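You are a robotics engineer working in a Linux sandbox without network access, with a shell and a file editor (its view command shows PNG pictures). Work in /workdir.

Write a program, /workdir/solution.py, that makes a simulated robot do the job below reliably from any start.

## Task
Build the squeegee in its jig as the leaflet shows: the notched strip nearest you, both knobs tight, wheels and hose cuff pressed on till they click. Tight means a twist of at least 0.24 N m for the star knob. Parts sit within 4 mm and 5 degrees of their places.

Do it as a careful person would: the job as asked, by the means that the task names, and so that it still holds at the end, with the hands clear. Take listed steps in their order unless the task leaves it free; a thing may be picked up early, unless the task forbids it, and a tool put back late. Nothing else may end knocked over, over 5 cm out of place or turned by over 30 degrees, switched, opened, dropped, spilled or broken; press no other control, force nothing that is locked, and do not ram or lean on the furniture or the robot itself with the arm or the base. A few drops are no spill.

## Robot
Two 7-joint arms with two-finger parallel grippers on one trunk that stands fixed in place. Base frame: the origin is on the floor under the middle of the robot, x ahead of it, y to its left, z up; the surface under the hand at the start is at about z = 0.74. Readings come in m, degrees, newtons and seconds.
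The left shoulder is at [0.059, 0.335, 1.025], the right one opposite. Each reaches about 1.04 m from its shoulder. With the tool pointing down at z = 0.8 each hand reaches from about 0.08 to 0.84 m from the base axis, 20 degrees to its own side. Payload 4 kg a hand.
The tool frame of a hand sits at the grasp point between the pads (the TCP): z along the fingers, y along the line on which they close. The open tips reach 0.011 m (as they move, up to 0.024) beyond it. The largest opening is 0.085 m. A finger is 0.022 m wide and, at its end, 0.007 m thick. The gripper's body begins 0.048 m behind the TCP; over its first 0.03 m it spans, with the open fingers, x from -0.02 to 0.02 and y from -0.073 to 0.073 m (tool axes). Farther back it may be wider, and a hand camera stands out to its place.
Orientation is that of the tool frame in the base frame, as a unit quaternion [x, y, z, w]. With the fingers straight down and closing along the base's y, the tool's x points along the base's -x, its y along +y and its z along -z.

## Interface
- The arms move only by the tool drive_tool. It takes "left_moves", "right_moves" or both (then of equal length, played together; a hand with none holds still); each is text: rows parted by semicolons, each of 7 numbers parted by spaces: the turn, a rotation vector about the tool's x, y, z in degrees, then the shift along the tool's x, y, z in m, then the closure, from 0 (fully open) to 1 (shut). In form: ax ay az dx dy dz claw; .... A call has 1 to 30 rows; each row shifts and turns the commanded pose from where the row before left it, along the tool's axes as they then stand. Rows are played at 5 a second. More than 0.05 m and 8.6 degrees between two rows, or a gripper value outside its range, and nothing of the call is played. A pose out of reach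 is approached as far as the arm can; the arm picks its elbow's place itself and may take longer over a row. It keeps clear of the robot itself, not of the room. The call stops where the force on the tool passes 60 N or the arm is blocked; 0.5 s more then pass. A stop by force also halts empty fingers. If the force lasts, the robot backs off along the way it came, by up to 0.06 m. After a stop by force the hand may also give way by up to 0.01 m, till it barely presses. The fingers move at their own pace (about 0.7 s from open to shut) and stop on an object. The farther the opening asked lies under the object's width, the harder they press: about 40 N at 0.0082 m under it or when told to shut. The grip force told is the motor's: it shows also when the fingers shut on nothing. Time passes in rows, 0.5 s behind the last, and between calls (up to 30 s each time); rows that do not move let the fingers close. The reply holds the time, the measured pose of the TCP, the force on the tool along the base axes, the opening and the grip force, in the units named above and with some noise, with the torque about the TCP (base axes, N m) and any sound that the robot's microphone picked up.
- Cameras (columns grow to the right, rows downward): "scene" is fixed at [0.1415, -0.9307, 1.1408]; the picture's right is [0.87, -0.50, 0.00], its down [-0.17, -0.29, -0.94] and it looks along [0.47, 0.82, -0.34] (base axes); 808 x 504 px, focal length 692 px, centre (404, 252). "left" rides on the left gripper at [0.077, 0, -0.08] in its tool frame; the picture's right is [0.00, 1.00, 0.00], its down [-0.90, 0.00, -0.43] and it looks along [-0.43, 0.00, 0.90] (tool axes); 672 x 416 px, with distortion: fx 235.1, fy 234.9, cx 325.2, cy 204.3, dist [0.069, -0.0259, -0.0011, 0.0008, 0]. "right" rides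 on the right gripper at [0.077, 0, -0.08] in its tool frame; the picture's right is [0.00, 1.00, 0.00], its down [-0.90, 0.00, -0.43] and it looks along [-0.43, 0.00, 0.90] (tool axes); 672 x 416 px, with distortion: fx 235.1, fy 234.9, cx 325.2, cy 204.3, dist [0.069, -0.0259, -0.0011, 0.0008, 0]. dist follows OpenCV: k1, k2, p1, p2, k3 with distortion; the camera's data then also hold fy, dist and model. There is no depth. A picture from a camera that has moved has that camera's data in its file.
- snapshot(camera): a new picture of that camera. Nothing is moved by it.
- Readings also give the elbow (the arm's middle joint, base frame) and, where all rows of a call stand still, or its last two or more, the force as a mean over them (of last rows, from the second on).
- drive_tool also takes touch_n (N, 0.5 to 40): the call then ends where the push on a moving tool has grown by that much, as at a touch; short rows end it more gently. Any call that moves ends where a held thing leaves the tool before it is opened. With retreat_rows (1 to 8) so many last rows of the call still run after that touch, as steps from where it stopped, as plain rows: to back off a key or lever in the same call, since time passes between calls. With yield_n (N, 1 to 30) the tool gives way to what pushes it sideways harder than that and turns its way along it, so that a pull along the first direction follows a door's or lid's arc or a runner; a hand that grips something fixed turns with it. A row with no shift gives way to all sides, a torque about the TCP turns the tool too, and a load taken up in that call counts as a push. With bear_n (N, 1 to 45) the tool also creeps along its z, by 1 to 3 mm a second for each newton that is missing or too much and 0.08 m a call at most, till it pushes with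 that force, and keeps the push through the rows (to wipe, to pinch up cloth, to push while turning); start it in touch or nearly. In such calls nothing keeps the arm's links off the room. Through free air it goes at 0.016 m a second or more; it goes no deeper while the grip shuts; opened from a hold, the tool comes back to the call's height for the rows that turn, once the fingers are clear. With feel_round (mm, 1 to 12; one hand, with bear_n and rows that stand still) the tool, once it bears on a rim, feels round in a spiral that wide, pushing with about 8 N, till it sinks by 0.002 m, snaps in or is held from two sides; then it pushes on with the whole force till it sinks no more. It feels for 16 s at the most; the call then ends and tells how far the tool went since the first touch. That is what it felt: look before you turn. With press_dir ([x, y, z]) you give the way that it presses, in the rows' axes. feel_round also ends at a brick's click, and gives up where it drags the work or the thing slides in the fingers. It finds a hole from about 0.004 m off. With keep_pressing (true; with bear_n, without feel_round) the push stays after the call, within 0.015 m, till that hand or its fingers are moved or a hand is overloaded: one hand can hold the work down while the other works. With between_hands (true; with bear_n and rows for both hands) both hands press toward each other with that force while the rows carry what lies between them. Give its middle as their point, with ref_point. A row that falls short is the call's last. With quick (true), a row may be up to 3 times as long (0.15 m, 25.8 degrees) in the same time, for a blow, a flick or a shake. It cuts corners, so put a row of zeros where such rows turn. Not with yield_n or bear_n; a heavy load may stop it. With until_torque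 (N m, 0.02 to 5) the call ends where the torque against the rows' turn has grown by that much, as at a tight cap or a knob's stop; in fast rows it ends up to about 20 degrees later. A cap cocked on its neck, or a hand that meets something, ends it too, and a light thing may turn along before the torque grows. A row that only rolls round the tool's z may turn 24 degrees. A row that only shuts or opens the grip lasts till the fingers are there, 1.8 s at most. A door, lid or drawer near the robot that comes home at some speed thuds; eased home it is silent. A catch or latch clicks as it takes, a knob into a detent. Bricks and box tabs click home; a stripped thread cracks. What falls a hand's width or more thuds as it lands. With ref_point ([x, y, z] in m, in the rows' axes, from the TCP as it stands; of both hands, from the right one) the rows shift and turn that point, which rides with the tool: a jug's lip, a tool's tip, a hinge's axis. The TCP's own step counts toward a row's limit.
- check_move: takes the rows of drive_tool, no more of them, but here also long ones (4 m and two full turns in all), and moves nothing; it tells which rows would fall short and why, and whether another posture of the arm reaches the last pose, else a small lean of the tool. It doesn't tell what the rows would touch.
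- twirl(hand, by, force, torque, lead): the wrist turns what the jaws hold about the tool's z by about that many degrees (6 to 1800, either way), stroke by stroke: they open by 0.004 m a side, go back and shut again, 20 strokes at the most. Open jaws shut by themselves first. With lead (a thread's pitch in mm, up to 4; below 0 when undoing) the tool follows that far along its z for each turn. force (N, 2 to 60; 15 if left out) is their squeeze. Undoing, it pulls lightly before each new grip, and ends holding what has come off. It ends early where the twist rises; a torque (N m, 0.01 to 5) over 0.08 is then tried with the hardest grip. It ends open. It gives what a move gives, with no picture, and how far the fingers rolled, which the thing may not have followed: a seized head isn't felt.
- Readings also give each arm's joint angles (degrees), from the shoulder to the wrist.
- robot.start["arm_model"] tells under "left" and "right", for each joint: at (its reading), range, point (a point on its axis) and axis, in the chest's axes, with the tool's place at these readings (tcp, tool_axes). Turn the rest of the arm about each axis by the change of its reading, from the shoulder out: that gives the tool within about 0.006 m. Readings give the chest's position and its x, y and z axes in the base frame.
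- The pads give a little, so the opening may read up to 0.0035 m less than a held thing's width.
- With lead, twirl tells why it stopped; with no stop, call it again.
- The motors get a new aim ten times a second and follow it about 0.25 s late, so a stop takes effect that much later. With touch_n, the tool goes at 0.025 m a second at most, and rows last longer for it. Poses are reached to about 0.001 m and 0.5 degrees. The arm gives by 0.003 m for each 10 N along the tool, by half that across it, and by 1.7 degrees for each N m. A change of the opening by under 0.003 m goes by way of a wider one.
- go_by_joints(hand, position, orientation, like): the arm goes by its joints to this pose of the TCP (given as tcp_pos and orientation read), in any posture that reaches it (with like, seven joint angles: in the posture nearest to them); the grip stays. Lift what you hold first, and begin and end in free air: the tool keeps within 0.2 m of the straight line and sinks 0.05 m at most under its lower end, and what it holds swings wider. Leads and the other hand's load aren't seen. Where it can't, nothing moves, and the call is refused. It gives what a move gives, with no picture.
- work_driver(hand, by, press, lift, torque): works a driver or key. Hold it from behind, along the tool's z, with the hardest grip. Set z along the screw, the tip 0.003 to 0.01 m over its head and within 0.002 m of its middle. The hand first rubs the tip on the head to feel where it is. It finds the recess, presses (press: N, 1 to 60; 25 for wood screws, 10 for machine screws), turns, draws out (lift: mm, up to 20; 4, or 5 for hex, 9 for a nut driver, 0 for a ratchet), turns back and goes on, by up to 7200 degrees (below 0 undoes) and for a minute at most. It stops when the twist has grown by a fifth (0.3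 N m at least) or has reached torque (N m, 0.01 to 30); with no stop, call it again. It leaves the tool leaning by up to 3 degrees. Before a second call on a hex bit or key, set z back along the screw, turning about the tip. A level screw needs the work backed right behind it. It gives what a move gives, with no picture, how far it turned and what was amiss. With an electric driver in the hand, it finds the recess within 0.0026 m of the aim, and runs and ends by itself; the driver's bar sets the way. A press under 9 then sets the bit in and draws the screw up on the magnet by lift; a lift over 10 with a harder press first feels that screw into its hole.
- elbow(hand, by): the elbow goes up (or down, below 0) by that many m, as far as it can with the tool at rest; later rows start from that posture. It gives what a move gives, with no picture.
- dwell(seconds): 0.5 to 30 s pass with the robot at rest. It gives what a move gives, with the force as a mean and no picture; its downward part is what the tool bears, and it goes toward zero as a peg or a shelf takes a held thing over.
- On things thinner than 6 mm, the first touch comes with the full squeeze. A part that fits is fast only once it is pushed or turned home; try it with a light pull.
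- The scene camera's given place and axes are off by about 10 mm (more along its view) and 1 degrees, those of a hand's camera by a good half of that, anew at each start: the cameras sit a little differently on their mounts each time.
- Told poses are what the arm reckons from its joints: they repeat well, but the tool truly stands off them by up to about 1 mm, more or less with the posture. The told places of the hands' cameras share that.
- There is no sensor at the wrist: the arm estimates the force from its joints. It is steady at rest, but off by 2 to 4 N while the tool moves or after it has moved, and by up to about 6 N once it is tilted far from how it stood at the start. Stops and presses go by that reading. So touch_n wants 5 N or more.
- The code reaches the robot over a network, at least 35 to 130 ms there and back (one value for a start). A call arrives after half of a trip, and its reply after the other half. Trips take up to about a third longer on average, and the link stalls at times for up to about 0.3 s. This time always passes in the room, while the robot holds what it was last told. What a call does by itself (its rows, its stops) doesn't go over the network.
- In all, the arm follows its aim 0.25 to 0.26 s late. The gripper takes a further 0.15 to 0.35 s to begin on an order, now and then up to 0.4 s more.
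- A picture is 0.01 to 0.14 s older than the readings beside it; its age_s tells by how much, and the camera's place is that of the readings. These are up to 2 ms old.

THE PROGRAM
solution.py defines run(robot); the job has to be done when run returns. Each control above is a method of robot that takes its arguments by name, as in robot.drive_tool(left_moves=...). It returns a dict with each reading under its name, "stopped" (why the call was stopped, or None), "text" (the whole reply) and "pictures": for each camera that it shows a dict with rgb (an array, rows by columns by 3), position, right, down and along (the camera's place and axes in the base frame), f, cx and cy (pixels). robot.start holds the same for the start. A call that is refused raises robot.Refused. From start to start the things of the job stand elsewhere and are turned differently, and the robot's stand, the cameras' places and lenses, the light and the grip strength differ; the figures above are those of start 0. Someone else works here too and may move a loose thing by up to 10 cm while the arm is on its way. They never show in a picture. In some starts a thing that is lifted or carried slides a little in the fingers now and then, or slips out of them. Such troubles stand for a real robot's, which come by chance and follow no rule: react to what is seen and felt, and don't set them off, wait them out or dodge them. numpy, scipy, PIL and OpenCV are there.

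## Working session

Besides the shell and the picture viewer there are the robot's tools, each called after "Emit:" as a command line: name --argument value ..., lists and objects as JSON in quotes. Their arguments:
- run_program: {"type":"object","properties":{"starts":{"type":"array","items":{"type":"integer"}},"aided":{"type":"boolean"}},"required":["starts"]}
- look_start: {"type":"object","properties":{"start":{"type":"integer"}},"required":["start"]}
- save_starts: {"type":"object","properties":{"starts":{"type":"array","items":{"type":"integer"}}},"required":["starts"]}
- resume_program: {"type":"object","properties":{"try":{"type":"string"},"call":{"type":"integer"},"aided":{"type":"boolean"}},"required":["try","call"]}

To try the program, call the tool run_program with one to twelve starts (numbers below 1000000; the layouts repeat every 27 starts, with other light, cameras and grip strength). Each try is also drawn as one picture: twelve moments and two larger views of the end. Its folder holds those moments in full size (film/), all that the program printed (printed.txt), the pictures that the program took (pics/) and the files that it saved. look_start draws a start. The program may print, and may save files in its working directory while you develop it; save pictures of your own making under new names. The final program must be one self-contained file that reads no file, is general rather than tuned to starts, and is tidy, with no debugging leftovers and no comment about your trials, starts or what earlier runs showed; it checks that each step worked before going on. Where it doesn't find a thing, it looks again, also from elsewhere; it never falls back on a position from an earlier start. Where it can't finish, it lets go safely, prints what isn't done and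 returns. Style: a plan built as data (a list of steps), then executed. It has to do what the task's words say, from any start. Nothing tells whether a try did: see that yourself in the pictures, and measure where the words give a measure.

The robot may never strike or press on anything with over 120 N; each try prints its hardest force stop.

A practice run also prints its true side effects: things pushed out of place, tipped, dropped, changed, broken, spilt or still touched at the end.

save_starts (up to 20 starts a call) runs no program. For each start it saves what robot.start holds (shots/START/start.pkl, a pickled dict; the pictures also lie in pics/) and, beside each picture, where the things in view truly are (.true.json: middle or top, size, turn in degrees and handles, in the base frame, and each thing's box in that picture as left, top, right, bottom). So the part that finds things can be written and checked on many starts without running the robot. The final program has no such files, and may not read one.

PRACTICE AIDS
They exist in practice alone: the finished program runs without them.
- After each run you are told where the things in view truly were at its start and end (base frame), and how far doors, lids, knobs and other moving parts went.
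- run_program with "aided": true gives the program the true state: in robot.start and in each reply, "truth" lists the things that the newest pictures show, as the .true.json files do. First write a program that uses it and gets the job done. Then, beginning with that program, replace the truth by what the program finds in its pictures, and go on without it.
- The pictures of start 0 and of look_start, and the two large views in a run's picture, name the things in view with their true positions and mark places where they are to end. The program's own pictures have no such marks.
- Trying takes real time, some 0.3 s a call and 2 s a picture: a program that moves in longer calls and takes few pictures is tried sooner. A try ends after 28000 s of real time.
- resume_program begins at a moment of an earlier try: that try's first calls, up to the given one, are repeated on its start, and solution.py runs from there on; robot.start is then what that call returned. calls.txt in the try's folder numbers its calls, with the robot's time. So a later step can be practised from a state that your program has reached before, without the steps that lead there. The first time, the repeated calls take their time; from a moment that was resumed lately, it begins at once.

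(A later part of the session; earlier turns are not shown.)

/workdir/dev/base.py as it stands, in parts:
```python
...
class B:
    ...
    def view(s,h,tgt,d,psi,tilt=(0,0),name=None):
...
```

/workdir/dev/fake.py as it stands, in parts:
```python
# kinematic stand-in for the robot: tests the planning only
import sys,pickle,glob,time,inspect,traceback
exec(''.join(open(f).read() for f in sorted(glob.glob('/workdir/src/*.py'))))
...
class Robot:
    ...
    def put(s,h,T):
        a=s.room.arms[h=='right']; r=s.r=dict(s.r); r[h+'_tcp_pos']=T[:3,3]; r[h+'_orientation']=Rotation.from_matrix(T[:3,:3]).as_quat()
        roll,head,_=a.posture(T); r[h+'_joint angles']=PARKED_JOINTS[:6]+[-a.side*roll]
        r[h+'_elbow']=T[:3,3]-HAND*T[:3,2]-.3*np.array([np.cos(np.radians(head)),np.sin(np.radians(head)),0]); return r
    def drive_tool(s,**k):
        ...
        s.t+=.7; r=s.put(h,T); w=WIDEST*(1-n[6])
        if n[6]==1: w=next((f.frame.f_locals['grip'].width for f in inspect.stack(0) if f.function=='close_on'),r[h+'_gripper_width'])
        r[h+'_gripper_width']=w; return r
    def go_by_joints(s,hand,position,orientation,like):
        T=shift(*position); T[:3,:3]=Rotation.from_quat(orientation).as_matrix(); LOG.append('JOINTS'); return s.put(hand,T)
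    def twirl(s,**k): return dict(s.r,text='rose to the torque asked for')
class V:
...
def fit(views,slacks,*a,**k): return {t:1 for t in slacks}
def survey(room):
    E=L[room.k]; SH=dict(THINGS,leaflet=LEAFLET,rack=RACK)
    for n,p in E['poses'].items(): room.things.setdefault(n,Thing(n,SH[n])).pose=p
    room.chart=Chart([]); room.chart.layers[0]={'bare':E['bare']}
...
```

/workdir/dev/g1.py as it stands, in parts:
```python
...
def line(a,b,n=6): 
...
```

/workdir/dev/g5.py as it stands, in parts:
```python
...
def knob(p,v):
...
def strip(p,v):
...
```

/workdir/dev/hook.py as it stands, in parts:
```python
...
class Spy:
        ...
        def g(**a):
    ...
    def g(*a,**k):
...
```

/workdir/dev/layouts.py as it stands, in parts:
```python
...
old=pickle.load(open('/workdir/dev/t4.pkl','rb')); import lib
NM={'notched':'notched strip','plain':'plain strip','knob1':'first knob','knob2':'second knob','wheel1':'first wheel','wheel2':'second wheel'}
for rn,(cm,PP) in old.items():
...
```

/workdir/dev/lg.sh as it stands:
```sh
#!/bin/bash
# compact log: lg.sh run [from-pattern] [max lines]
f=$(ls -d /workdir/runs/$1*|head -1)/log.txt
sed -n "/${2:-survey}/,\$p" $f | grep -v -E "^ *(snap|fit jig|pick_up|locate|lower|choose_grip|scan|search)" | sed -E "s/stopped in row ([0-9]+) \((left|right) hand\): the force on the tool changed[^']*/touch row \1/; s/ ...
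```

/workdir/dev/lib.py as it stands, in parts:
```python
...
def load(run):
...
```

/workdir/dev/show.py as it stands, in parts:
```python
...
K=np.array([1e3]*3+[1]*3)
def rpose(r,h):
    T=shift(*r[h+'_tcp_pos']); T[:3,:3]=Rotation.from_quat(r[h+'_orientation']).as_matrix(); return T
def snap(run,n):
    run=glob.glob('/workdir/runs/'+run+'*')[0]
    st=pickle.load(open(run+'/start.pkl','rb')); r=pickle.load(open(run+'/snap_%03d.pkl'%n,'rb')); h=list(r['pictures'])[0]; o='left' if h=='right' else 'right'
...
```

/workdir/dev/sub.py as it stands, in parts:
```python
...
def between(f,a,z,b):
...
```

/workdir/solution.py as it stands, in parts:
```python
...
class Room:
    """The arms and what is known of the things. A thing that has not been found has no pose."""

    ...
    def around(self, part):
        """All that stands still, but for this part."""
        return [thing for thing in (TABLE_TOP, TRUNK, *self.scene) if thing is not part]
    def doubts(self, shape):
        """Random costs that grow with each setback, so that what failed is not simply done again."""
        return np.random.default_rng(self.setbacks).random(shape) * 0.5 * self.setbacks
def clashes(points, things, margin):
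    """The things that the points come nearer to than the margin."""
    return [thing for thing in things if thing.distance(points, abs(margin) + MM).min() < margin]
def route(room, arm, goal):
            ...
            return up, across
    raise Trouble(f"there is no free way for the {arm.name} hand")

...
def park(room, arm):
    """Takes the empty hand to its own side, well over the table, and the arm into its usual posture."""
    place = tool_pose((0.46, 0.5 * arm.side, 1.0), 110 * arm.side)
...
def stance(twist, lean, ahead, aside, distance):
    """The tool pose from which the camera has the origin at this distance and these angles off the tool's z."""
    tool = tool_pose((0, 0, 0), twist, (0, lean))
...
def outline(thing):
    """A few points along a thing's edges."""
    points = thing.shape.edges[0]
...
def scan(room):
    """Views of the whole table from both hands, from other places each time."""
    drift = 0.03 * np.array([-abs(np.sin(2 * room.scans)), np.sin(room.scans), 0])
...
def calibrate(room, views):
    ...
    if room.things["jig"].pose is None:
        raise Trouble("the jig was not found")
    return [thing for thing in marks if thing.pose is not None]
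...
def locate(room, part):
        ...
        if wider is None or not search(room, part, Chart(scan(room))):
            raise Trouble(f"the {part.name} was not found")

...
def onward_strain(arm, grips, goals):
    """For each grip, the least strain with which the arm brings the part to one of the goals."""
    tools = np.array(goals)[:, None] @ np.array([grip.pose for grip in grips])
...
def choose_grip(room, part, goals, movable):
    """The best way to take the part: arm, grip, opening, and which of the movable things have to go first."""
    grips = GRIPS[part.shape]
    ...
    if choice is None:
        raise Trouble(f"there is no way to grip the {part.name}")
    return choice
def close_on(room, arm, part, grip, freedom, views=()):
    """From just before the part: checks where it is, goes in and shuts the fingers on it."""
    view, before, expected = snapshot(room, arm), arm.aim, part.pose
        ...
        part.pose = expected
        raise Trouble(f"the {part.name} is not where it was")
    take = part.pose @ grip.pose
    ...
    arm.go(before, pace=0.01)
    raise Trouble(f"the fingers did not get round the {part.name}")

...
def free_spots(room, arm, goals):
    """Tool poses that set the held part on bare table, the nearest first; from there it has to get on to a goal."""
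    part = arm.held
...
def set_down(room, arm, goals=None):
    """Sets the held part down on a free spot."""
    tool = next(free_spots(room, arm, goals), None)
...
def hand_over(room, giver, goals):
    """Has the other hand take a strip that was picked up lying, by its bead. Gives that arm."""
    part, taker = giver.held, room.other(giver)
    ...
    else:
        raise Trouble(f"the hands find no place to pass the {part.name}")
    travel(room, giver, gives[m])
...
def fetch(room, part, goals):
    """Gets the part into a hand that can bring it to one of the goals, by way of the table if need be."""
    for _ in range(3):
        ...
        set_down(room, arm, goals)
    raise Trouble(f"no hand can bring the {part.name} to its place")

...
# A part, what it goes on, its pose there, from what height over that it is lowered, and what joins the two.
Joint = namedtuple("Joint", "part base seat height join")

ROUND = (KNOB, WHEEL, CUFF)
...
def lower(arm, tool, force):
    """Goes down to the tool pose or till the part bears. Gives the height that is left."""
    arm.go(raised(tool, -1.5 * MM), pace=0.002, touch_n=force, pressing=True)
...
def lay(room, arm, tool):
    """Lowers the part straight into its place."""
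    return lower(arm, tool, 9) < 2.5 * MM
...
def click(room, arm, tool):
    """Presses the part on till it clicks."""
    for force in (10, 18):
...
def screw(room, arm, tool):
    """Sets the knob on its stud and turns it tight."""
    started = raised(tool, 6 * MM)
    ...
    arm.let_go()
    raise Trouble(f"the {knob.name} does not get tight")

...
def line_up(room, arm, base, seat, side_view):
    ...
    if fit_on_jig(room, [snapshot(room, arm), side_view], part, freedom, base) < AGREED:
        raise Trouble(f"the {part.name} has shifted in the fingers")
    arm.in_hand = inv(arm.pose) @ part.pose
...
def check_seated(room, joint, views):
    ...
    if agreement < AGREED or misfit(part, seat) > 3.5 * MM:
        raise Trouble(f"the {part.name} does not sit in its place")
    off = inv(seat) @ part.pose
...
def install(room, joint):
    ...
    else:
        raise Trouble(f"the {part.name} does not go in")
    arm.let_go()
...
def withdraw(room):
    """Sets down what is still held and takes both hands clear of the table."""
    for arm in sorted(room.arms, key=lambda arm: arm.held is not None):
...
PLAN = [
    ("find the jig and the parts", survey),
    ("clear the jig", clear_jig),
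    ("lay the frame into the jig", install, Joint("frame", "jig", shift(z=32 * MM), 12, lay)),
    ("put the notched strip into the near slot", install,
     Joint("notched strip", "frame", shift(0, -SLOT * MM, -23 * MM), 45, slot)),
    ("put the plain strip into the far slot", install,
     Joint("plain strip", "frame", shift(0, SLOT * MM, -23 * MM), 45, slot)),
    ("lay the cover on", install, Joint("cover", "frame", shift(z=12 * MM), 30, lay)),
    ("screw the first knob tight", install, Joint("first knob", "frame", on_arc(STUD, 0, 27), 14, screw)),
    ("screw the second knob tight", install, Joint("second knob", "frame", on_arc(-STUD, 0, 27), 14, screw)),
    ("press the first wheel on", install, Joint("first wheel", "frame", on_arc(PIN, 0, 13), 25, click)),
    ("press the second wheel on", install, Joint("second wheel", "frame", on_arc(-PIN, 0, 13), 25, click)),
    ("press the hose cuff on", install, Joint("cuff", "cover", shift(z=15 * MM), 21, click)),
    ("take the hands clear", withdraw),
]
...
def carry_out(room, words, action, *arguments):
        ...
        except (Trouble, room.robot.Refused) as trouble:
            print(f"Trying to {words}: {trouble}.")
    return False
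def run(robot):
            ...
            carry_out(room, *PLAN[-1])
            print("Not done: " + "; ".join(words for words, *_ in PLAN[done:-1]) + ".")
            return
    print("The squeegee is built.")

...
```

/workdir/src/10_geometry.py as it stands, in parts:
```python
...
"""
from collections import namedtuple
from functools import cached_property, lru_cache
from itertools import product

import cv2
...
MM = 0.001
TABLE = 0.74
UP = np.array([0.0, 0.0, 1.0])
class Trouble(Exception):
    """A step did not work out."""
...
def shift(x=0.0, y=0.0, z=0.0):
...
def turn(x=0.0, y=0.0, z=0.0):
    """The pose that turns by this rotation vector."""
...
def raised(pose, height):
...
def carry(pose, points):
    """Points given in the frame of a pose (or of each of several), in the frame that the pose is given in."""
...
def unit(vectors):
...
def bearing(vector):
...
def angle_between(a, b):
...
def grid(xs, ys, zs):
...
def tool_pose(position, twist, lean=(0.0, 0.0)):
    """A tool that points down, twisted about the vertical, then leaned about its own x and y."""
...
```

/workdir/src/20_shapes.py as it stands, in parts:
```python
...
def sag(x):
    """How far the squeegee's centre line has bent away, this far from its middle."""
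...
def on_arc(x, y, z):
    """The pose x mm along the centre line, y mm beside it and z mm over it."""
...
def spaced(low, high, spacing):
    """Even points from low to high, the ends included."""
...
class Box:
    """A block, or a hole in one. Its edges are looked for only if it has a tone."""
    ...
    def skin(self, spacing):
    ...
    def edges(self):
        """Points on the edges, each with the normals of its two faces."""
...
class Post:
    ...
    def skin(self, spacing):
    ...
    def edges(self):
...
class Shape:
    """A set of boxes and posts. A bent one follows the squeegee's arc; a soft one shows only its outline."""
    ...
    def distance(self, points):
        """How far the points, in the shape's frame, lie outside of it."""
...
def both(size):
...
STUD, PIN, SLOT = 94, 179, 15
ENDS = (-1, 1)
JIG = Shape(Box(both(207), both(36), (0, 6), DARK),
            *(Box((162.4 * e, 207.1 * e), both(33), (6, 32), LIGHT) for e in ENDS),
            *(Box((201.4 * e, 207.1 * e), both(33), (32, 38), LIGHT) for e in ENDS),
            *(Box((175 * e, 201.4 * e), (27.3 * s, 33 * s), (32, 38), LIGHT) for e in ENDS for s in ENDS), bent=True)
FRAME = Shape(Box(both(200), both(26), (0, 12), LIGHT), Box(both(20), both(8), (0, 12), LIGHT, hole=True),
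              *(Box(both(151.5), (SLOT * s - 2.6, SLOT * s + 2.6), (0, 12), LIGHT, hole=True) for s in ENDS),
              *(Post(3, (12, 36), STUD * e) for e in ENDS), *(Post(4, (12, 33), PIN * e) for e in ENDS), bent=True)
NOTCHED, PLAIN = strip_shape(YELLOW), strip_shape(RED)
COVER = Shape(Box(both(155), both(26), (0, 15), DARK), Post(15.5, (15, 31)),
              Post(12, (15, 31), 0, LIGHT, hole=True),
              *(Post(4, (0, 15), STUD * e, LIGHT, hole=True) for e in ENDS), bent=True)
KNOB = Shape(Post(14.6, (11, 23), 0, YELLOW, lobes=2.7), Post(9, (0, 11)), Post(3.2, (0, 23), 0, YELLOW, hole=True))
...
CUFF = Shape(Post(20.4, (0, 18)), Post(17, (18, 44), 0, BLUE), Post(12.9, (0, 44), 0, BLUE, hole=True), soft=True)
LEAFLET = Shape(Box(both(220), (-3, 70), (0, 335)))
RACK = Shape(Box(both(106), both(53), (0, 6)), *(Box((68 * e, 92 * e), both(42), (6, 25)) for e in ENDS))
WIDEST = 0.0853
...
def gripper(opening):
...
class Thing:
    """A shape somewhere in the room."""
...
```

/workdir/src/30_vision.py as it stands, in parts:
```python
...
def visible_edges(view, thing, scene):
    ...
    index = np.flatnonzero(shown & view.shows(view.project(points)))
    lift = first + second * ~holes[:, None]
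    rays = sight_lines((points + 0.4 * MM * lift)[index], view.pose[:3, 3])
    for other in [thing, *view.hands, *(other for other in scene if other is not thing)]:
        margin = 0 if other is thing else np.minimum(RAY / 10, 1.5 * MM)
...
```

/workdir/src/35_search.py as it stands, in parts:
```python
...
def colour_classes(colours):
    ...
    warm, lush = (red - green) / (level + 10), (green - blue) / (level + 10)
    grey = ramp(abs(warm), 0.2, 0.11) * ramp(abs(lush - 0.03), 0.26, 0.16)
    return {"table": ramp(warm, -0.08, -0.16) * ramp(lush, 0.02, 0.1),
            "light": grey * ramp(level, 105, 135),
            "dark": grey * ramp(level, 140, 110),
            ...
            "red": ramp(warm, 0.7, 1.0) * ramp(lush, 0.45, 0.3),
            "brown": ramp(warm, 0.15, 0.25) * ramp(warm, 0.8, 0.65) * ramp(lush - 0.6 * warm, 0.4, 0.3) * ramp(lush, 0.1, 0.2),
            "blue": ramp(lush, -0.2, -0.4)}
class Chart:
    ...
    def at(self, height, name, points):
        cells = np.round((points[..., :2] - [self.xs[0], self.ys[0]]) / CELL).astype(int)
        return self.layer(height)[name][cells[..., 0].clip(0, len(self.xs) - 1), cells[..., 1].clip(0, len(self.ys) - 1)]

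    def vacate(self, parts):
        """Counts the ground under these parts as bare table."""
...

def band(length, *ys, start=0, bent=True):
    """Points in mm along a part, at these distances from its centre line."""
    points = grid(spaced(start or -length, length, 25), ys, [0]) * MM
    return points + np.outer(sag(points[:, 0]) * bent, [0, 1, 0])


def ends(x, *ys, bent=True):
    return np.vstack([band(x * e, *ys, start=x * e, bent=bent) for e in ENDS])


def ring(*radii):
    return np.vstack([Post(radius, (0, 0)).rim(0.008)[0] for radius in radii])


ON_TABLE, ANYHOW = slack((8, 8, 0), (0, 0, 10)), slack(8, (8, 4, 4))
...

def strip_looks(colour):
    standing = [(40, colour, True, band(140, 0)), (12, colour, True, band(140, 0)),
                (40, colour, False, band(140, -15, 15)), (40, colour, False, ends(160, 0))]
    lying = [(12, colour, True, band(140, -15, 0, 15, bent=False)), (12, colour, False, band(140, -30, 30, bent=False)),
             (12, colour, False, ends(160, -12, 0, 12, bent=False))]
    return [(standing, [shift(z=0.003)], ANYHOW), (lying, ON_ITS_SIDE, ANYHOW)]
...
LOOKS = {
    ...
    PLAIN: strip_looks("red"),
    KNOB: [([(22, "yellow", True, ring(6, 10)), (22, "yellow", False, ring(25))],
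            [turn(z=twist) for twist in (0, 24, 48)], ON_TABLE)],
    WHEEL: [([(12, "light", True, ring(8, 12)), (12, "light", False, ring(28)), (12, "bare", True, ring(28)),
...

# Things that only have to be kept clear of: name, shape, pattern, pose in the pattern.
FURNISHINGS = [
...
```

```bash
cd /workdir && (python3 dev/t10.py 017_start22 'notched strip' 34,36,38,40; python3 dev/t10.py 017_start3 'plain strip' 44,46,48,62,64,66,68;  python3 dev/t10.py 017_start16 'notched strip' 37; python3 dev/t10.py 017_start2 'notched strip' 42;  python3 dev/t10.py 017_start7 'plain strip' 44,46 ) | cut -c1-130; dev/lg.sh 017_start3 "install plain" 70 | grep -v "fit frame" | cut -c1-120; dev/lg.sh 017_start22 "install notched" 44 | grep -v "fit frame" | cut -c1-120
```

```text
34 0.68 rel frame [-1.74  0.9  25.04  1.28 -0.94  0.31] z 806.1 854.2 | truth 1 -90.0 [0.807, 0.855] [0.58, -0.06, 0.831] [580.76 
36 0.66 rel frame [ 0.32 -0.29 15.46 -0.36  3.85  0.23] z 789.5 852.6 | truth 4 -90.0 [0.789, 0.854] [0.579, -0.064, 0.822] [579.8
38 0.67 rel frame [ 0.59 -0.4  14.93  0.07  3.32  0.19] z 790.2 850.5 | truth 4 -90.0 [0.79, 0.852] [0.579, -0.064, 0.821] [579.52
40 0.67 rel frame [ 3.08 -2.36 15.32 -0.89  0.15  0.15] z 799.2 843.0 | truth 2 -90.0 [0.799, 0.844] [0.578, -0.065, 0.821] [577.8
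44 0.74 rel frame [-1.7  -0.76 26.14 -0.96  0.03  0.11] z 810.1 853.6 | truth 0 -90.0 [0.811, 0.854] [0.511, -0.109, 0.832] [ 510.
46 0.74 rel frame [ 2.49 -1.02 15.34 -1.52 -0.04  0.03] z 799.3 843.0 | truth 1 -90.0 [0.8, 0.843] [0.511, -0.113, 0.821] [ 510.46
48 0.36 rel frame [ 2.99 -0.05 14.01 -0.14 -3.36  0.46] z 789.3 849.8 | truth 7 -90.0 [0.781, 0.862] [0.511, -0.114, 0.822] [ 510.
62 0.70 rel frame [ 1.05  1.05 23.21  0.68  0.19 -0.  ] z 806.4 850.6 | truth 0 -90.0 [0.808, 0.852] [0.511, -0.112, 0.83] [ 511.2
64 0.74 rel frame [ 0.86 -0.69 15.52 -0.54  3.78  0.  ] z 789.8 852.6 | truth 4 -90.0 [0.791, 0.853] [0.51, -0.113, 0.822] [ 509.6
66 0.72 rel frame [ 1.63 -0.25 15.2  -0.8   0.21  0.04] z 798.8 843.2 | truth 2 -90.0 [0.8, 0.844] [0.51, -0.112, 0.822] [ 510.17 
68 0.73 rel frame [ 2.06 -1.14 15.04 -0.08  0.34  0.03] z 798.1 843.1 | truth 1 -90.0 [0.799, 0.844] [0.509, -0.113, 0.822] [ 509.
37 0.67 rel frame [ 0.86 -1.12 24.04 -2.26 -0.   -0.34] z 807.9 851.9 | truth 2 -90.0 [0.808, 0.852] [0.53, -0.009, 0.83] [530.35 
44 0.73 rel frame [-0.74  1.39 25.9   0.85 -0.05  0.65] z 809.4 853.0 | truth 0 -89.0 [0.809, 0.853] [0.662, -0.01, 0.831] [661.88
46 0.74 rel frame [ 0.14 -0.17 13.56  0.32  2.72  0.08] z 790.3 847.5 | truth 3 -90.0 [0.79, 0.848] [0.66, -0.012, 0.819] [660.35 
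 install plain strip (t=197.5)
 fit plain strip 0.77 moved [ 0.22 0.55 0.11 0.5 0.04 -0.06] at [425.41 128.98 761.1 ] err [-0.59 -0.02 0.1 ]
 -> right [ 425.9 119.5 799.61 -176.8 -0.05 0.06] cost 0.0 True open 0.019 []
 close_on right plain strip (t=228.7)
 fit plain strip 0.89 moved [-0.04 0.33 -0.03 0.12 0.13 -0.05] at [425.42 128.7 761.05] err [-0.58 -0.3 0.05]
 line_up right frame (t=249.9)
 fit plain strip 0.74 moved [-0.87 -0.36 0.63 -0.75 -0.04 0.15] at [ 510.54 -108.58 831.8 ] err [-0.46 0.42 -0.2 ]
 -> in hand [-0.87 -0.36 0.63 -0.75 -0.04 0.15] move [ -0.28 -1.66 -61.14 -0.03 -0.96 -0.11]
 slot right (t=252.5)
 [137 right t=253.2] [ 520.1 -112.1 854.3] F [0.1, -0.8, 0.3] w 0.0092 []
 [138 right t=254.0] [ 520.1 -112.1 856. ] F [0.7, -0.3, 0.2] w 0.0092 []
 [139 right t=254.8] [ 519.8 -112.2 854.4] F [-0.1, -0.5, 0.1] w 0.0092 []
 [140 right t=258.6] [ 520.9 -115.3 842.8] F [-0.4, -1.6, 0.6] w 0.0092 ['touch row 15']
 -> False
 line_up right frame (t=260.0)
 fit plain strip 0.74 moved [ 2.21 -0.57 0.29 -1.32 -3.23 -0.04] at [ 510.46 -112.6 821.09] err [-0.54 0.4 0.09]
 -> in hand [ 1.34 -0.91 0.93 -2.06 -3.27 0.13] move [ -0.6 2.45 -50.35 0.04 -1.52 -0.03]
 slot right (t=261.5)
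 [145 right t=262.2] [ 519.6 -113.5 854.9] F [-0.2, -0.8, -0.2] w 0.0092 []
 [146 right t=267.9] [ 519.1 -114.3 825.9] F [3.8, -0.8, 2.4] w 0.0092 ['touch row 25']
 -> False
 line_up right frame (t=269.9)
 fit plain strip 0.36 moved [ 2.79 0.2 -2.14 0.12 -4.7 0.17] at [ 510.59 -112.15 819.51] err [-0.41 1.85 -2.49]
 TROUBLE the plain strip has shifted in the fingers
 TROUBLE the plain strip has shifted in the fingers
 withdraw (t=269.9)
 set_down right (t=274.8)
 [154 right t=283.1] [ 622.9 -126.5 810.8] F [-0.3, -0.6, 1.6] w 0.0092 ['touch row 8']
 install plain strip (t=290.0)
 fit plain strip 0.02 moved [ 0.35 -2.74 0.52 0.85 0.11 1.35] at [ 612.72 -127.8 761.87] err [22.72 8.2 8.87]
 fit plain strip 0.81 moved [ 1.96 2.95 0.58 6.04 -0.62 0.1 ] at [ 589.05 -135.93 753.21] err [-0.95 0.07 0.21]
 fit plain strip 0.28 moved [-2.76 -3.06 -1. -0.79 0.73 -0. ] at [ 591.45 -139.7 757.29] err [ 1.45 -3.7 4.29]
 fit plain strip 0.91 moved [-1.62 -1.21 -1.03 -4.57 -0.65 -0.05] at [ 589.88 -135.6 753.01] err [-0.12 0.4 0.01]
 fit plain strip 0.24 moved [ 2.24 -2.82 0.73 1.21 0.72 -0. ] at [ 591.11 -139.81 757.8 ] err [ 1.11 -3.81 4.8 ]
 -> True
 fit plain strip 0.81 moved [ 0.09 0.13 -0.13 -0.45 0.03 -0.15] at [ 589.97 -135.65 753.31] err [-0.03 0.35 0.31]
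 -> right [ 607.06 -200.01 772.88 -76.89 5.03 6.37] cost 0.5 False open 0.055 []
 close_on right plain strip (t=329.5)
 fit plain strip 0.90 moved [-0.32 1.19 -0.38 0.12 -0.06 0. ] at [ 590.38 -135.21 754.41] err [0.38 0.79 1.41]
 hand_over right (t=338.7)
 fit plain strip 0.75 moved [ 0.18 -1.71 -0.45 0.12 -0.02 0.2 ] at [587.56 -79.06 926.43] err [-0.44 0.94 0.43]
 close_on left plain strip (t=353.4)
 fit plain strip 0.77 moved [-0.5 0.5 -0.42 0.02 -0.15 0.12] at [588.35 -79.34 926.48] err [0.35 0.66 0.48]
 line_up left frame (t=374.6)
 fit plain strip 0.70 moved [ 0.67 1.07 -1.59 0.85 0.29 -0.03] at [ 511.25 -111.46 828.61] err [ 0.25 0.54 -1.39]
 -> in hand [ 0.67 1.07 -1.59 0.85 0.29 -0.03] move [ -0.4 1.27 -58.2 -0.2 0.67 0. ]
 slot left (t=378.0)
 [206 left t=378.8] [ 519.9 -110.2 857.6] F [0.3, 1.9, 1.9] w 0.0092 []
 [207 left t=379.5] [ 519.9 -110.7 857.1] F [0.2, 1.7, 2.2] w 0.0092 []
 [208 left t=380.3] [ 519.7 -110.9 857.5] F [0.0, 1.9, 2.2] w 0.0092 []
 [209 left t=384.5] [ 520.2 -113.8 842.3] F [-0.1, 2.1, 2.9] w 0.0092 ['touch row 18']
 -> False
 line_up left frame (t=385.9)
 fit plain strip 0.74 moved [-0.27 -0.51 0.17 -0.48 0.59 -0.03] at [ 509.61 -112.53 821.09] err [-0.39 0.47 -0.91]
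 -> in hand [ 0.4 0.55 -1.42 0.37 0.88 -0.05] move [ 0.04 4.93 -50.48 -3.78 -0.55 0. ]
 slot left (t=387.4)
 [214 left t=388.1] [ 520.1 -108.9 857. ] F [0.0, 1.4, 0.1] w 0.0092 []
 [215 left t=388.9] [ 519.5 -111.6 857.4] F [-0.1, 1.7, -0.1] w 0.0092 []
 [216 left t=389.7] [ 519.6 -109.3 857.5] F [0.0, 1.4, 0.1] w 0.0092 []
 [217 left t=393.4] [ 520. -111.4 844.6] F [0.7, 2.4, 2.4] w 0.0092 ['touch row 16']
 -> False
 line_up left frame (t=394.8)
 fit plain strip 0.72 moved [ 1.83 -0.4 -0.09 -0.49 -2.67 -0.06] at [ 510.17 -111.98 820.86] err [ 0.17 0.02 -1.14]
 -> in hand [ 2.22 0.15 -1.55 -0.13 -1.79 -0.11] move [ -1.46 1.88 -50.2 -0.21 -0.8 -0.04]
 install notched strip (t=132.9)
 fit notched strip 0.66 moved [ 1.7 -0.79 0.83 -0.76 0.58 0.4 ] at [361.22 7.71 761.28] err [0.22 1.71 0.28]
 -> right [351.62 8.04 799.76 -90.96 -0.1 -0.26] cost 0.0 True open 0.021 []
 close_on right notched strip (t=151.1)
 fit notched strip 0.91 moved [-0.02 -0.23 -0.09 0.2 0.13 -0.48] at [361.52 7.65 761.16] err [0.52 1.65 0.16]
 line_up right frame (t=172.8)
 fit notched strip 0.67 moved [-1.94 0.38 0.54 1.2 -0.72 0.4 ] at [580.76 -58.21 830.31] err [ 0.76 1.79 -0.69]
 -> in hand [-1.94 0.38 0.54 1.2 -0.72 0.4 ] move [ 0.42 -2.76 -60.08 0.96 1.28 -0.31]
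 slot right (t=175.7)
 [95 right t=176.5] [590.3 -64.4 855.2] F [-1.2, 1.7, 1.9] w 0.0091 []
 [96 right t=177.3] [590.4 -64.5 855.1] F [-0.6, 0.0, 2.2] w 0.0091 []
 [97 right t=178.1] [590.7 -63.1 854.5] F [0.2, 0.0, 1.8] w 0.0091 []
 [98 right t=182.2] [590.2 -66.4 837.1] F [0.3, 1.1, 0.8] w 0.0091 ['touch row 17']
 -> False
 line_up right frame (t=183.8)
 fit notched strip 0.66 moved [-0.28 0.32 -0.27 -0.03 0.75 -0.16] at [579.81 -62.21 820.96] err [ 0.81 1.79 -1.04]
 -> in hand [-2.21 0.71 0.27 1.17 0.03 0.25] move [ -0.11 4.32 -50.18 -3.85 -0.36 -0.23]
 slot right (t=187.0)
 [105 right t=188.0] [589.9 -63.5 856.5] F [0.2, 0.0, 1.7] w 0.0091 []
 [106 right t=188.8] [590. -63.4 854.7] F [0.5, 1.1, 0.6] w 0.0091 []
 [107 right t=189.6] [589.9 -63.4 855.3] F [1.6, 1.5, 0.7] w 0.0091 []
 [108 right t=193.9] [590.1 -66. 838.1] F [0.4, 2.2, 0.8] w 0.0091 ['touch row 18']
 -> False
 line_up right frame (t=195.5)
 fit notched strip 0.67 moved [-0.05 0.04 -0.17 0.01 0.2 0.03] at [579.52 -62.31 820.36] err [ 0.52 1.69 -0.64]
 -> in hand [-2.26 0.75 0.11 1.19 0.23 0.28] move [ -0.35 4.05 -49.71 -3.32 0.06 -0.19]
 slot right (t=198.7)
 [115 right t=199.6] [588.8 -63.4 855. ] F [-0.1, 2.6, 2.9] w 0.0091 []
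 [116 right t=203.1] [588.5 -65.9 843.1] F [-1.2, 1.4, 1.1] w 0.0091 ['touch row 15']
 -> False
 line_up right frame (t=204.5)
 fit notched strip 0.67 moved [ 1.93 -0.73 0.32 -0.88 -2.77 0.18] at [577.88 -63.47 820.95] err [-0.12 1.53 -0.05]
 -> in hand [-0.33 0.03 0.41 0.31 -2.54 0.44] move [ 2.22 3.22 -50.3 -0.15 -0.89 -0.15]
 slot right (t=206.9)
 [122 right t=207.8] [590.6 -63. 854.5] F [0.9, -0.1, 1.8] w 0.0091 []
 [123 right t=208.6] [590.5 -64.9 855. ] F [-1.1, -1.3, 2.3] w 0.0091 []
 [124 right t=209.4] [590.9 -63.5 854.9] F [-0.2, -1.6, 3.1] w 0.0091 []
 [125 right t=215.4] [590.5 -62.3 818.6] F [1.5, 0.0, 0.1] w 0.0091 []
 lay right (t=215.4)
 [126 right t=217.8] [590.3 -62.4 809.2] F [-1.3, 2.3, 3.0] w 0.0091 ['touch row 7']Traceback (most recent call last):
  File "/workdir/dev/t10.py", line 5, in <module>
    v=snap(rn,n); u=snap(rn,n-1); s=v.things[name]; sc=list(v.things.values()); f=v.things['frame']; j=v.things['jig']
  File "/workdir/dev/show.py", line 12, in snap
    st=pickle.load(open(run+'/start.pkl','rb')); r=pickle.load(open(run+'/snap_%03d.pkl'%n,'rb')); h=list(r['pictures'])[0]; o='left' if h=='right' else 'right'
                                                               ~~~~^^^^^^^^^^^^^^^^^^^^^^^^^^^^^
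FileNotFoundError: [Errno 2] No such file or directory: '/workdir/runs/017_start23/snap_042.pkl'
```

```bash
cd /workdir && cat > dev/moves.py <<'E'
# lists things whose true place changed between pictures while they lay on the table
import pickle,glob,sys,numpy as np
for run in sorted(glob.glob('/workdir/runs/%s*'%sys.argv[1])):
    known={}; out=[]
    for n,f in enumerate(sorted(glob.glob(run+'/snap_*.pkl')),1):
        r=pickle.load(open(f,'rb'))
        for t in r.get('truth') or []:
            c=np.array(t['centre']); K=known.setdefault(t['name'],[])
            if t['foot_top_z'][0]>.752: continue
            if not any(np.linalg.norm(c-k)<.004 for k in K):
                if n>20 and K: out.append('%d(t%d %s) %s %s tilt%d d=%d'%(n,r['last']['t'],r['tag'][:6],t['name'],c[:2],t['tilt'],1e3*min(np.linalg.norm(c-k) for k in K)))
                K.append(c)
    print(run[-8:],'; '.join(out))
E
python3 dev/moves.py 017; grep -n -B12 -A3 "did not get round" runs/017_start26/log.txt | head -18 | cut -c1-160
```

```text
_start10 24(t155 locate) notched rubber strip [ 0.441 -0.223] tilt0 d=223; 53(t319 locate) notched rubber strip [ 0.415 -0.051] tilt0 d=149; 61(t369 instal) notched rubber strip [ 0.531 -0.112] tilt0 d=82; 69(t428 instal) plain rubber strip [ 0.561 -0.111] tilt0 d=500; 71(t442 locate) squeegee cover [ 0.498 -0.407] tilt0 d=40; 72(t444 locate) squeegee cover [ 0.531 -0.36 ] tilt0 d=57
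_start12 35(t189 instal) notched rubber strip [ 0.63 -0.06] tilt0 d=284; 46(t267 instal) plain rubber strip [ 0.659 -0.06 ] tilt0 d=461; 51(t302 instal) leaflet [0.811 0.06 ] tilt0 d=117; 51(t302 instal) strip rack [0.709 0.322] tilt0 d=79; 59(t344 locate) star knob [ 0.53  -0.536] tilt0 d=53
_start16 24(t142 locate) notched rubber strip [0.665 0.122] tilt0 d=92; 38(t220 instal) notched rubber strip [ 0.529 -0.009] tilt0 d=159; 46(t272 instal) plain rubber strip [ 0.56  -0.009] tilt0 d=338; 51(t338 locate) squeegee cover [ 0.615 -0.219] tilt0 d=27
_start19 24(t132 locate) plain rubber strip [0.709 0.453] tilt0 d=370; 38(t210 instal) notched rubber strip [0.582 0.04 ] tilt0 d=181; 46(t270 instal) plain rubber strip [0.611 0.042] tilt0 d=53; 67(t576 locate) star knob [ 0.376 -0.249] tilt0 d=122; 94(t952 locate) bumper wheel [ 0.544 -0.245] tilt0 d=192; 112(t1088 locate) bumper wheel [ 0.4   -0.225] tilt0 d=145
7_start2 24(t128 locate) notched rubber strip [0.674 0.101] tilt85 d=46; 43(t251 instal) notched rubber strip [ 0.532 -0.061] tilt0 d=170; 51(t318 instal) plain rubber strip [ 0.561 -0.059] tilt0 d=368; 80(t875 locate) bumper wheel [ 0.49  -0.334] tilt0 d=178; 96(t966 locate) bumper wheel [ 0.726 -0.349] tilt0 d=82
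_start20 24(t117 locate) star knob [ 0.675 -0.126] tilt0 d=90; 41(t241 instal) notched rubber strip [0.581 0.04 ] tilt0 d=169; 51(t303 instal) plain rubber strip [0.61 0.04] tilt0 d=354; 74(t617 locate) star knob [ 0.377 -0.249] tilt0 d=123; 93(t935 locate) bumper wheel [ 0.45 -0.2 ] tilt0 d=234
_start22 41(t221 instal) notched rubber strip [ 0.58  -0.061] tilt0 d=229; 49(t279 instal) plain rubber strip [ 0.609 -0.06 ] tilt0 d=319; 73(t626 instal) notched rubber strip [ 0.579 -0.062] tilt1 d=4; 81(t689 instal) plain rubber strip [ 0.609 -0.063] tilt1 d=4; 89(t756 instal) notched rubber strip [ 0.671 -0.099] tilt8 d=98; 89(t756 instal) plain rubber strip [ 0.681 -0.127] tilt8 d=96; 89(t756 instal) bumper wheel [ 0.532 -0.141] tilt0 d=6; 89(t756 instal) leaflet [ 0.954 -0.031] tilt0 d=81; 94(t793 instal) squeegee frame [ 0.668 -0.1  ] tilt13 d=237; 94(t793 instal) notched rubber strip [ 0.664 -0.1  ] tilt13 d=13; 94(t793 instal) plain rubber strip [ 0.681 -0.123] tilt13 d=21
_start23 
_start24 47(t267 instal) notched rubber strip [ 0.632 -0.11 ] tilt0 d=306; 52(t307 locate) plain rubber strip [0.482 0.17 ] tilt0 d=237; 58(t360 instal) plain rubber strip [ 0.661 -0.111] tilt0 d=333
_start26 35(t187 instal) notched rubber strip [0.631 0.089] tilt0 d=389; 40(t216 locate) plain rubber strip [0.686 0.576] tilt0 d=77; 51(t284 instal) plain rubber strip [0.661 0.088] tilt0 d=488; 56(t326 locate) squeegee cover [ 0.506 -0.14 ] tilt0 d=98; 78(t674 instal) notched rubber strip [0.631 0.087] tilt1 d=4; 78(t674 instal) plain rubber strip [0.66  0.087] tilt1 d=4; 91(t780 locate) star knob [0.549 0.1  ] tilt0 d=428
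7_start3 29(t134 instal) bumper wheel [ 0.608 -0.163] tilt0 d=58; 37(t191 instal) notched rubber strip [ 0.481 -0.111] tilt0 d=308; 49(t293 locate) plain rubber strip [ 0.59  -0.136] tilt85 d=311; 69(t421 instal) plain rubber strip [ 0.511 -0.11 ] tilt0 d=85; 93(t792 instal) notched rubber strip [ 0.479 -0.115] tilt1 d=6; 93(t792 instal) plain rubber strip [ 0.509 -0.116] tilt1 d=7
7_start7 37(t211 instal) notched rubber strip [ 0.631 -0.01 ] tilt0 d=306; 47(t265 instal) plain rubber strip [ 0.66  -0.011] tilt0 d=360; 68(t569 locate) star knob [ 0.427 -0.225] tilt0 d=255; 79(t828 locate) bumper wheel [ 0.724 -0.351] tilt0 d=90; 80(t830 locate) bumper wheel [ 0.67  -0.465] tilt0 d=85; 95(t913 locate) bumper wheel [ 0.591 -0.371] tilt0 d=50; 103(t947 locate) bumper wheel [ 0.553 -0.279] tilt0 d=99
135- install plain strip (t=192.5 cpu=29)
136-   pick_up plain strip (t=192.5 cpu=29)
137-     locate plain strip (t=192.5 cpu=29)
138-       snap 37 left call 110
139-       snap 38 left call 112
140-       fit plain strip 0.72 moved [0.35 1.01 0.73 0.61 0.07 0.09] at [620.78 615.49 761.45] err [ 0.78 -0.51  0.45]
141-     choose_grip plain strip (t=199.8 cpu=29)
142-       -> left [618.06 606.23 799.92 164.56   0.18   0.23] cost 0.0 True open 0.021 []
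143-     close_on left plain strip (t=204.0 cpu=29)
144-       snap 39 left call 114
145-       fit plain strip 0.82 moved [ 0.53  0.5  -0.1   0.3   0.01 -0.11] at [620.18 615.25 761.3 ] err [ 0.18 -0.75  0.3 ]
146-       [116 drive_tool left t=208.3] [616.9 605.9 807.9] F [-0.9, 0.3, 1.8] w 0.0216 ['stopped in row 9 (left hand): the force on the tool changed by as muc
147:       TROUBLE the fingers did not get round the plain strip
148:     TROUBLE the fingers did not get round the plain strip
149:   TROUBLE the fingers did not get round the plain strip
150- withdraw (t=210.0 cpu=29)
151- install plain strip (t=212.0 cpu=29)
152-   pick_up plain strip (t=212.0 cpu=29)
```

```bash
cd /workdir
python3 - <<'E'
import sys; sys.path.insert(0,'dev'); from sub import *
sub('30_vision.py','''    lift = first + second * ~holes[:, None]
    rays = sight_lines((points + 0.4 * MM * lift)[index], view.pose[:3, 3])
''','''    rays = sight_lines((points + 0.4 * MM * (first + second * ~holes[:, None]))[index], view.pose[:3, 3])
    if thing.shape.soft:
        outer = holes[index] | (thing.distance(2 * points[index, None] - rays, MM) > -0.5 * MM).all(1)
        index, rays = index[outer], rays[outer]
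''')
E
cat > dev/t12.py <<'E'
import sys; sys.path.insert(0,'/workdir/dev')
from show import *
import re
FLIP=shift(z=.043)@turn(y=180)
for rn,name in (('017_start2/','notched strip'),('017_start12','plain strip'),('017_start20','notched strip'),('017_start23','notched strip'),('017_start3/','plain strip')):
    log=open('/workdir/runs/'+rn.rstrip('/')+'/log.txt').read().split('\n'); last=[]
    for k,l in enumerate(log):
        m=re.match(r' *snap (\d+)',l)
        if m: last.append(int(m[1]))
        if l.strip().startswith('fit '+name) and last and log[k-1].strip().startswith('snap'):
            ns=last[-2:] if log[k-2].strip().startswith('snap') else last[-1:]
            import show; show.glob.glob=lambda p,g=glob.glob.__wrapped__ if hasattr(glob.glob,'__wrapped__') else glob.glob: g(p)
            vs=[snap(rn,n) for n in ns]; s=vs[-1].things[name]; sc=list(vs[-1].things.values())
            if s.pose[2,2]>.8: continue
            p=s.pose; o=[]
            for F in (np.eye(4),FLIP):
                a=best_fit(vs,s,[(p@F,slack(5,(8,4,4)))],sc); o.append('%.2f'%a)
            print(rn,ns,vs[-1].r['tag'],o)
E
sed -i "s#glob.glob('/workdir/runs/'+run+'\*')\[0\]#rundir(run)#g" dev/show.py; sed -i "s#^def rpose#def rundir(run): return '/workdir/runs/'+run.rstrip('/') if glob.glob('/workdir/runs/'+run.rstrip('/')) else sorted(glob.glob('/workdir/runs/'+run+'*'))[0]\ndef rpose#" dev/show.py; sed -i '/import show/d' dev/t12.py; python3 dev/t12.py
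```

```text
017_start2/ [21, 22] locate ['0.94', '0.83']
017_start2/ [23] close_on ['0.89', '0.89']
017_start2/ [34, 35] locate ['0.92', '0.83']
017_start2/ [36] close_on ['0.89', '0.89']
017_start2/ [37, 38] hand_over ['0.86', '0.76']
017_start2/ [39] close_on ['0.90', '0.58']
017_start12 [37, 38] locate ['0.89', '0.75']
017_start12 [39] close_on ['0.89', '0.82']
017_start12 [40, 41] hand_over ['0.90', '0.79']
017_start12 [42] close_on ['0.83', '0.58']
017_start20 [32, 33] locate ['0.76', '0.66']
017_start20 [34] close_on ['0.90', '0.89']
017_start20 [35, 36] hand_over ['0.88', '0.75']
017_start20 [37] close_on ['0.90', '0.66']
017_start23 [31, 32] locate ['0.80', '0.93']
017_start23 [33] close_on ['0.80', '0.88']
017_start23 [34, 35] hand_over ['0.77', '0.88']
017_start23 [36] close_on ['0.52', '0.88']
017_start3/ [54, 55] locate ['0.94', '0.75']
017_start3/ [56] close_on ['0.90', '0.82']
017_start3/ [57, 58] hand_over ['0.91', '0.76']
017_start3/ [59] close_on ['0.90', '0.57']
```

```bash
cd /workdir && rm -rf dev/src_v1 && cp -r src dev/src_v1 && python3 - <<'E'
import sys; sys.path.insert(0,'dev'); from sub import *
sub('10_geometry.py','''from collections import namedtuple
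from functools import cached_property, lru_cache
from itertools import product
''','''import heapq
from collections import namedtuple
from functools import cached_property, lru_cache
from itertools import islice, product
''')
sub('20_shapes.py','''LEAFLET = Shape(''','''STRIPS, ROUND = (NOTCHED, PLAIN), (KNOB, WHEEL, CUFF)
LEAFLET = Shape(''')

# ---- search
sub('35_search.py','''    grey = ramp(abs(warm), 0.2, 0.11) * ramp(abs(lush - 0.03), 0.26, 0.16)
''','''    grey = ramp(abs(warm), 0.2, 0.11) * ramp(abs(lush - 0.03), 0.26, 0.16)
    tan = ramp(warm, 0.15, 0.25) * ramp(warm, 0.8, 0.65)
''')
sub('35_search.py','''"brown": ramp(warm, 0.15, 0.25) * ramp(warm, 0.8, 0.65) * ramp(''','''"brown": tan * ramp(''')
sub('35_search.py','''        cells = np.round((points[..., :2] - [self.xs[0], self.ys[0]]) / CELL).astype(int)
        return self.layer(height)[name][cells[..., 0].clip(0, len(self.xs) - 1), cells[..., 1].clip(0, len(self.ys) - 1)]
''','''        cells = np.round((points[..., :2] - [self.xs[0], self.ys[0]]) / CELL).astype(int)
        cells = cells.clip(0, [len(self.xs) - 1, len(self.ys) - 1])
        return self.layer(height)[name][cells[..., 0], cells[..., 1]]
''')
between('35_search.py','def band(length','def ring(','''def band(length, *ys, start=0, bent=True):
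    """Points in mm along a part, at these distances from its centre line."""
    points = grid(spaced(start or -length, length, 25), ys, [0]) * MM
    return points + np.outer(sag(points[:, 0]) * bent, [0, 1, 0])


def ends(x, *ys, bent=True):
    return np.vstack([band(x * e, *ys, start=x * e, bent=bent) for e in ENDS])


flat_band, flat_ends = partial(band, bent=False), partial(ends, bent=False)


''')
sub('10_geometry.py','cached_property, lru_cache','cached_property, lru_cache, partial')
sub('35_search.py','''    lying = [(12, colour, True, band(140, -15, 0, 15, bent=False)), (12, colour, False, band(140, -30, 30, bent=False)),
             (12, colour, False, ends(160, -12, 0, 12, bent=False))]''','''    lying = [(12, colour, True, flat_band(140, -15, 0, 15)), (12, colour, False, flat_band(140, -30, 30)),
             (12, colour, False, flat_ends(160, -12, 0, 12))]''')
sub('35_search.py','''    KNOB: [([(22, "yellow", True, ring(6, 10)), (22, "yellow", False, ring(25))],
            [turn(z=twist) for twist in (0, 24, 48)], ON_TABLE)],''','''    KNOB: [([(22, "yellow", True, ring(6, 10)), (22, "yellow", False, ring(25))], UPRIGHT, ON_TABLE)],''')
between('35_search.py','# Things that only have to be kept','',
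'''# Poses in which a shape looks much the same at first sight.
LOOKALIKES = {KNOB: [turn(z=24), turn(z=48)], **dict.fromkeys(STRIPS, [shift(z=43 * MM) @ turn(y=180)])}

# Things that only have to be kept clear of: a pattern, and the shape's pose in it.
FURNISHINGS = {
    LEAFLET: ([(0, "light", True, flat_band(195, 12, 40)), (0, "bare", False, flat_band(195, 12, 50, 90)),
               (0, "bare", True, flat_band(195, -10, -25)), (0, "bare", True, flat_ends(225, 10, 40))], turn(x=-35)),
    RACK: ([(0, "brown", True, flat_band(96, -43, -15, 0, 15, 43)), (0, "bare", False, flat_band(99, -47, 47)),
            (0, "brown", False, flat_band(96, -62, 62)), (0, "brown", False, flat_ends(115, -40, 0, 40))], np.eye(4)),
}
AGREED = 0.6


def best_fit(views, thing, guesses, scene, others=()):
    """Fits the thing from each guess (pose, slack) and its lookalikes, along with the other things, which stay put.

    Tells whether the best fit agrees with the views; only then the thing's pose is changed.
    """
    before, results = thing.pose, []
    for (pose, freedom), alike in product(guesses, UPRIGHT + LOOKALIKES.get(thing.shape, [])):
        thing.pose = pose @ alike
        slacks = {thing: freedom, **dict.fromkeys(others, FIXED)}
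        results.append((fit(views, slacks, scene, (6, 4, 2, 1.5))[thing], thing.pose))
        for view in views:
            view.error = np.zeros(6)
    agreement, pose = max(results, key=lambda result: result[0])
    thing.pose = pose if agreement > AGREED else before
    return agreement > AGREED


def find(thing, chart, scene, last_seen):
    """Looks all over the chart for the thing, though not where others like it are, and where it was last seen."""
    def vacant(pose):
        return all(other.distance(carry(pose, [0.012 * UP]))[0] > 0.012 for other in scene
                   if other.shape in (thing.shape, LEAFLET))

    matches = [(score, pose, poses, freedom) for pattern, poses, freedom in LOOKS[thing.shape]
               for score, pose in chart.search(pattern, 5) if vacant(pose)]
    guesses = [(pose @ within, freedom) for score, pose, poses, freedom in matches for within in poses
               if score > 0.75 * max(score for score, *_ in matches)]
    for guesses in filter(None, (guesses, [(pose, ANYHOW) for pose in last_seen if vacant(pose)])):
        views = sorted(chart.views, key=lambda view: norm(view.pose[:3, 3] - guesses[0][0][:3, 3]))
        if best_fit(views[:8], thing, guesses, scene):
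            return
''')
E
cat > src/50_room.py <<'E'


# ---------------------------------------------------------------- moving among the things

TABLE_TOP = Thing("table", Shape(Box((0, 1500), both(1500), (-100, 0))), shift(z=TABLE))
PART_HEIGHT = Thing("height of the loose parts", TABLE_TOP.shape, shift(z=TABLE + 0.035))
TRUNK = Thing("trunk", Shape(Box((-200, 170), both(350), (0, 1600))), np.eye(4))
PARKED_JOINTS = [-22, 20, 0, 92, 0, 68, 92]
BERTH = 0.08


class Room:
    """The arms and what is known of the things. A thing that has not been found has no pose."""

    def __init__(self, robot):
        self.robot = robot
        self.arms = [Arm(robot, "left"), Arm(robot, "right")]
        self.things = {name: Thing(name, shape) for name, shape in THINGS.items()}
        self.built, self.chart = [], None
        self.scans = self.setbacks = 0

    @property
    def scene(self):
        return [thing for thing in self.things.values() if thing.pose is not None]

    @property
    def loose(self):
        return [thing for thing in self.things.values() if thing.shape in GRIPS and thing not in self.built]

    def other(self, arm):
        return self.arms[arm is self.arms[0]]

    def around(self, part):
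        """All that stands still, but for this part."""
        return [thing for thing in (TABLE_TOP, TRUNK, *self.scene) if thing is not part]

    def berth(self, points):
        """How far the points keep from the leaflet, which is tall and may have been moved; BERTH is enough."""
        leaflet = self.things["leaflet"]
        return BERTH if leaflet.pose is None else leaflet.distance(points, BERTH).min()

    def doubts(self, shape):
        """Random costs that grow with each setback, so that what failed is not simply done again."""
        return np.random.default_rng(self.setbacks).random(shape) * 0.5 * self.setbacks


def clashes(points, things, margin):
    """The things that the points come nearer to than the margin."""
    return [thing for thing in things if thing.distance(points, abs(margin) + MM).min() < margin]


def route(room, arm, goal):
    """The lowest free way to the goal, or None: a pose to rise to, and the poses from there to one over the goal."""
    start, partner, close_shave = arm.aim, room.other(arm), None
    levels = np.arange(min(start[2, 3], goal[2, 3]), 1.11, 0.025)
    for (inward, share), level in product([(0, 0), *product((0.06, 0.14, -0.08, 0.22), (0.5, 0, 1))], levels):
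        up, over = (raised(pose, max(level - pose[2, 3], 0)) for pose in (start, goal))
        middle = up[:3, 3] * (1 - share) + over[:3, 3] * share - [inward, 0, 0]
        across = [shift(*middle - pose[:3, 3]) @ pose for pose in (up, over) if inward] + [over]
        legs = arm.path([up, *across, goal], 0.015)
        in_reach = np.isfinite(arm.strain(sum(legs, [])))
        if not in_reach[np.argmax(in_reach):].all():
            continue
        bulk = arm.bulk([up] + sum(legs[1:-1], []))
        if (not clashes(bulk, [PART_HEIGHT, *room.around(arm.held)], 0.015)
                and not clashes(arm.bulk(sum(legs, [])), [partner.hand], 0.012)):
            if room.berth(bulk) > room.berth(bulk[[0, -1]]) - 0.02:
                return up, across
            close_shave = close_shave or (up, across)
    return close_shave


def travel(room, arm, goals):
    """Takes the hand and its load through free air to the first of the goals that it can get to. Gives that goal."""
    for goal in islice(goals, 12):
        if way := route(room, arm, goal):
            break
    else:
        raise Trouble(f"there is no free way for the {arm.name} hand")
    up, across = way
    rise = up[2, 3] - arm.aim[2, 3]
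    if rise > MM and arm.held:
        arm.reach(raised(arm.aim, min(rise, 0.03)), pace=0.006)
    if up[2, 3] > arm.aim[2, 3] + 2 * MM:
        arm.reach(up, pace=0.02)
    for pose in across:
        arm.reach(pose, pace=0.03 if arm.held else 0.04)
    if goal[2, 3] < across[-1][2, 3] - MM:
        arm.reach(goal, pace=0.005, touch_n=12)
    return goal


def park(room, arm):
    """Takes the empty hand to its own side, well over the table, and the arm into its usual posture."""
    place = tool_pose((0.46, 0.5 * arm.side, 1.0), 110 * arm.side)
    if norm(arm.pose[:3, 3] - place[:3, 3]) > 0.01:
        try:
            travel(room, arm, [place])
        except Trouble:
            arm.reach(raised(arm.aim, max(0.97 - arm.aim[2, 3], 0)), pace=0.005, touch_n=12)
            arm.go_by_joints(place, PARKED_JOINTS)
    if abs(np.subtract(arm.reply[arm.name + "_joint angles"], PARKED_JOINTS)).max() > 100:
        arm.go_by_joints(place, PARKED_JOINTS)


# ---------------------------------------------------------------- looking

def stance(twist, lean, ahead, aside, distance):
    """The tool pose from which the camera has the origin at this distance and these angles off the tool's z."""
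    tool = tool_pose((0, 0, 0), twist, (0, lean))
    ray = unit(np.array([-np.tan(np.radians(ahead)), np.tan(np.radians(aside)), 1]))
    return shift(*-carry(tool, [0.077, 0, -0.08] + distance * ray)) @ tool


STANCES = np.array([stance(*values) for values in product(
    range(0, 360, 20), (0, 20, 40), (-5, 15), (-30, 0, 30), (0.17, 0.21, 0.26, 0.32))])
STATIONS = [(0.62, 0.54, 90), (0.56, 0.36, 90), (0.54, 0.16, 90), (0.50, -0.02, 90),
            (0.62, 0.30, 180), (0.60, 0.40, 270), (0.56, 0.16, 250)]


def snapshot(room, arm):
    picture = room.robot.snapshot(camera=arm.name)["pictures"][arm.name]
    return View(picture, arm.camera, arm.width, [room.other(arm).hand])


def viewpoints(room, arm, points, earlier):
    """Free tool poses that show the points large and whole, and not as the earlier views did, the best first."""
    centre, partner = points.mean(0), room.other(arm)
    poses = shift(*centre) @ STANCES
    eyes = poses @ arm.camera.mount
    sight = eyes[:, :3, 3] - centre
    shown = sample(arm.camera.mask(WIDEST), arm.camera.project(carry(inv(eyes), points)), cv2.INTER_NEAREST) > 0
    way = norm(poses[:, :3, 3] - arm.pose[:3, 3], axis=1) + angle_between(poses[:, :3, 0], arm.pose[:3, 0]) / 900
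    worth = 1 / norm(sight, axis=1) / (1 + arm.strain(poses, raised(poses, 0.03)) / 4 + way / 2)
    worth /= 1 + room.doubts(len(poses)) / 8
    for back, apart in ((0, 0), (HAND, 0.15)):
        worth *= arm.side * (poses @ shift(z=-back) - partner.pose @ shift(z=-back))[:, 1, 3] > apart
    for view in earlier:
        worth *= np.minimum(angle_between(sight, view.pose[:3, 3] - centre) / 50, 1)
    queue = sorted((-hope, False, i) for i, hope in enumerate(worth * shown.mean(1) ** 2) if hope > 0)
    while queue:
        _, proven, i = heapq.heappop(queue)
        hand = carry(poses[i], gripper(WIDEST).skin)
        if proven:
            yield poses[i]
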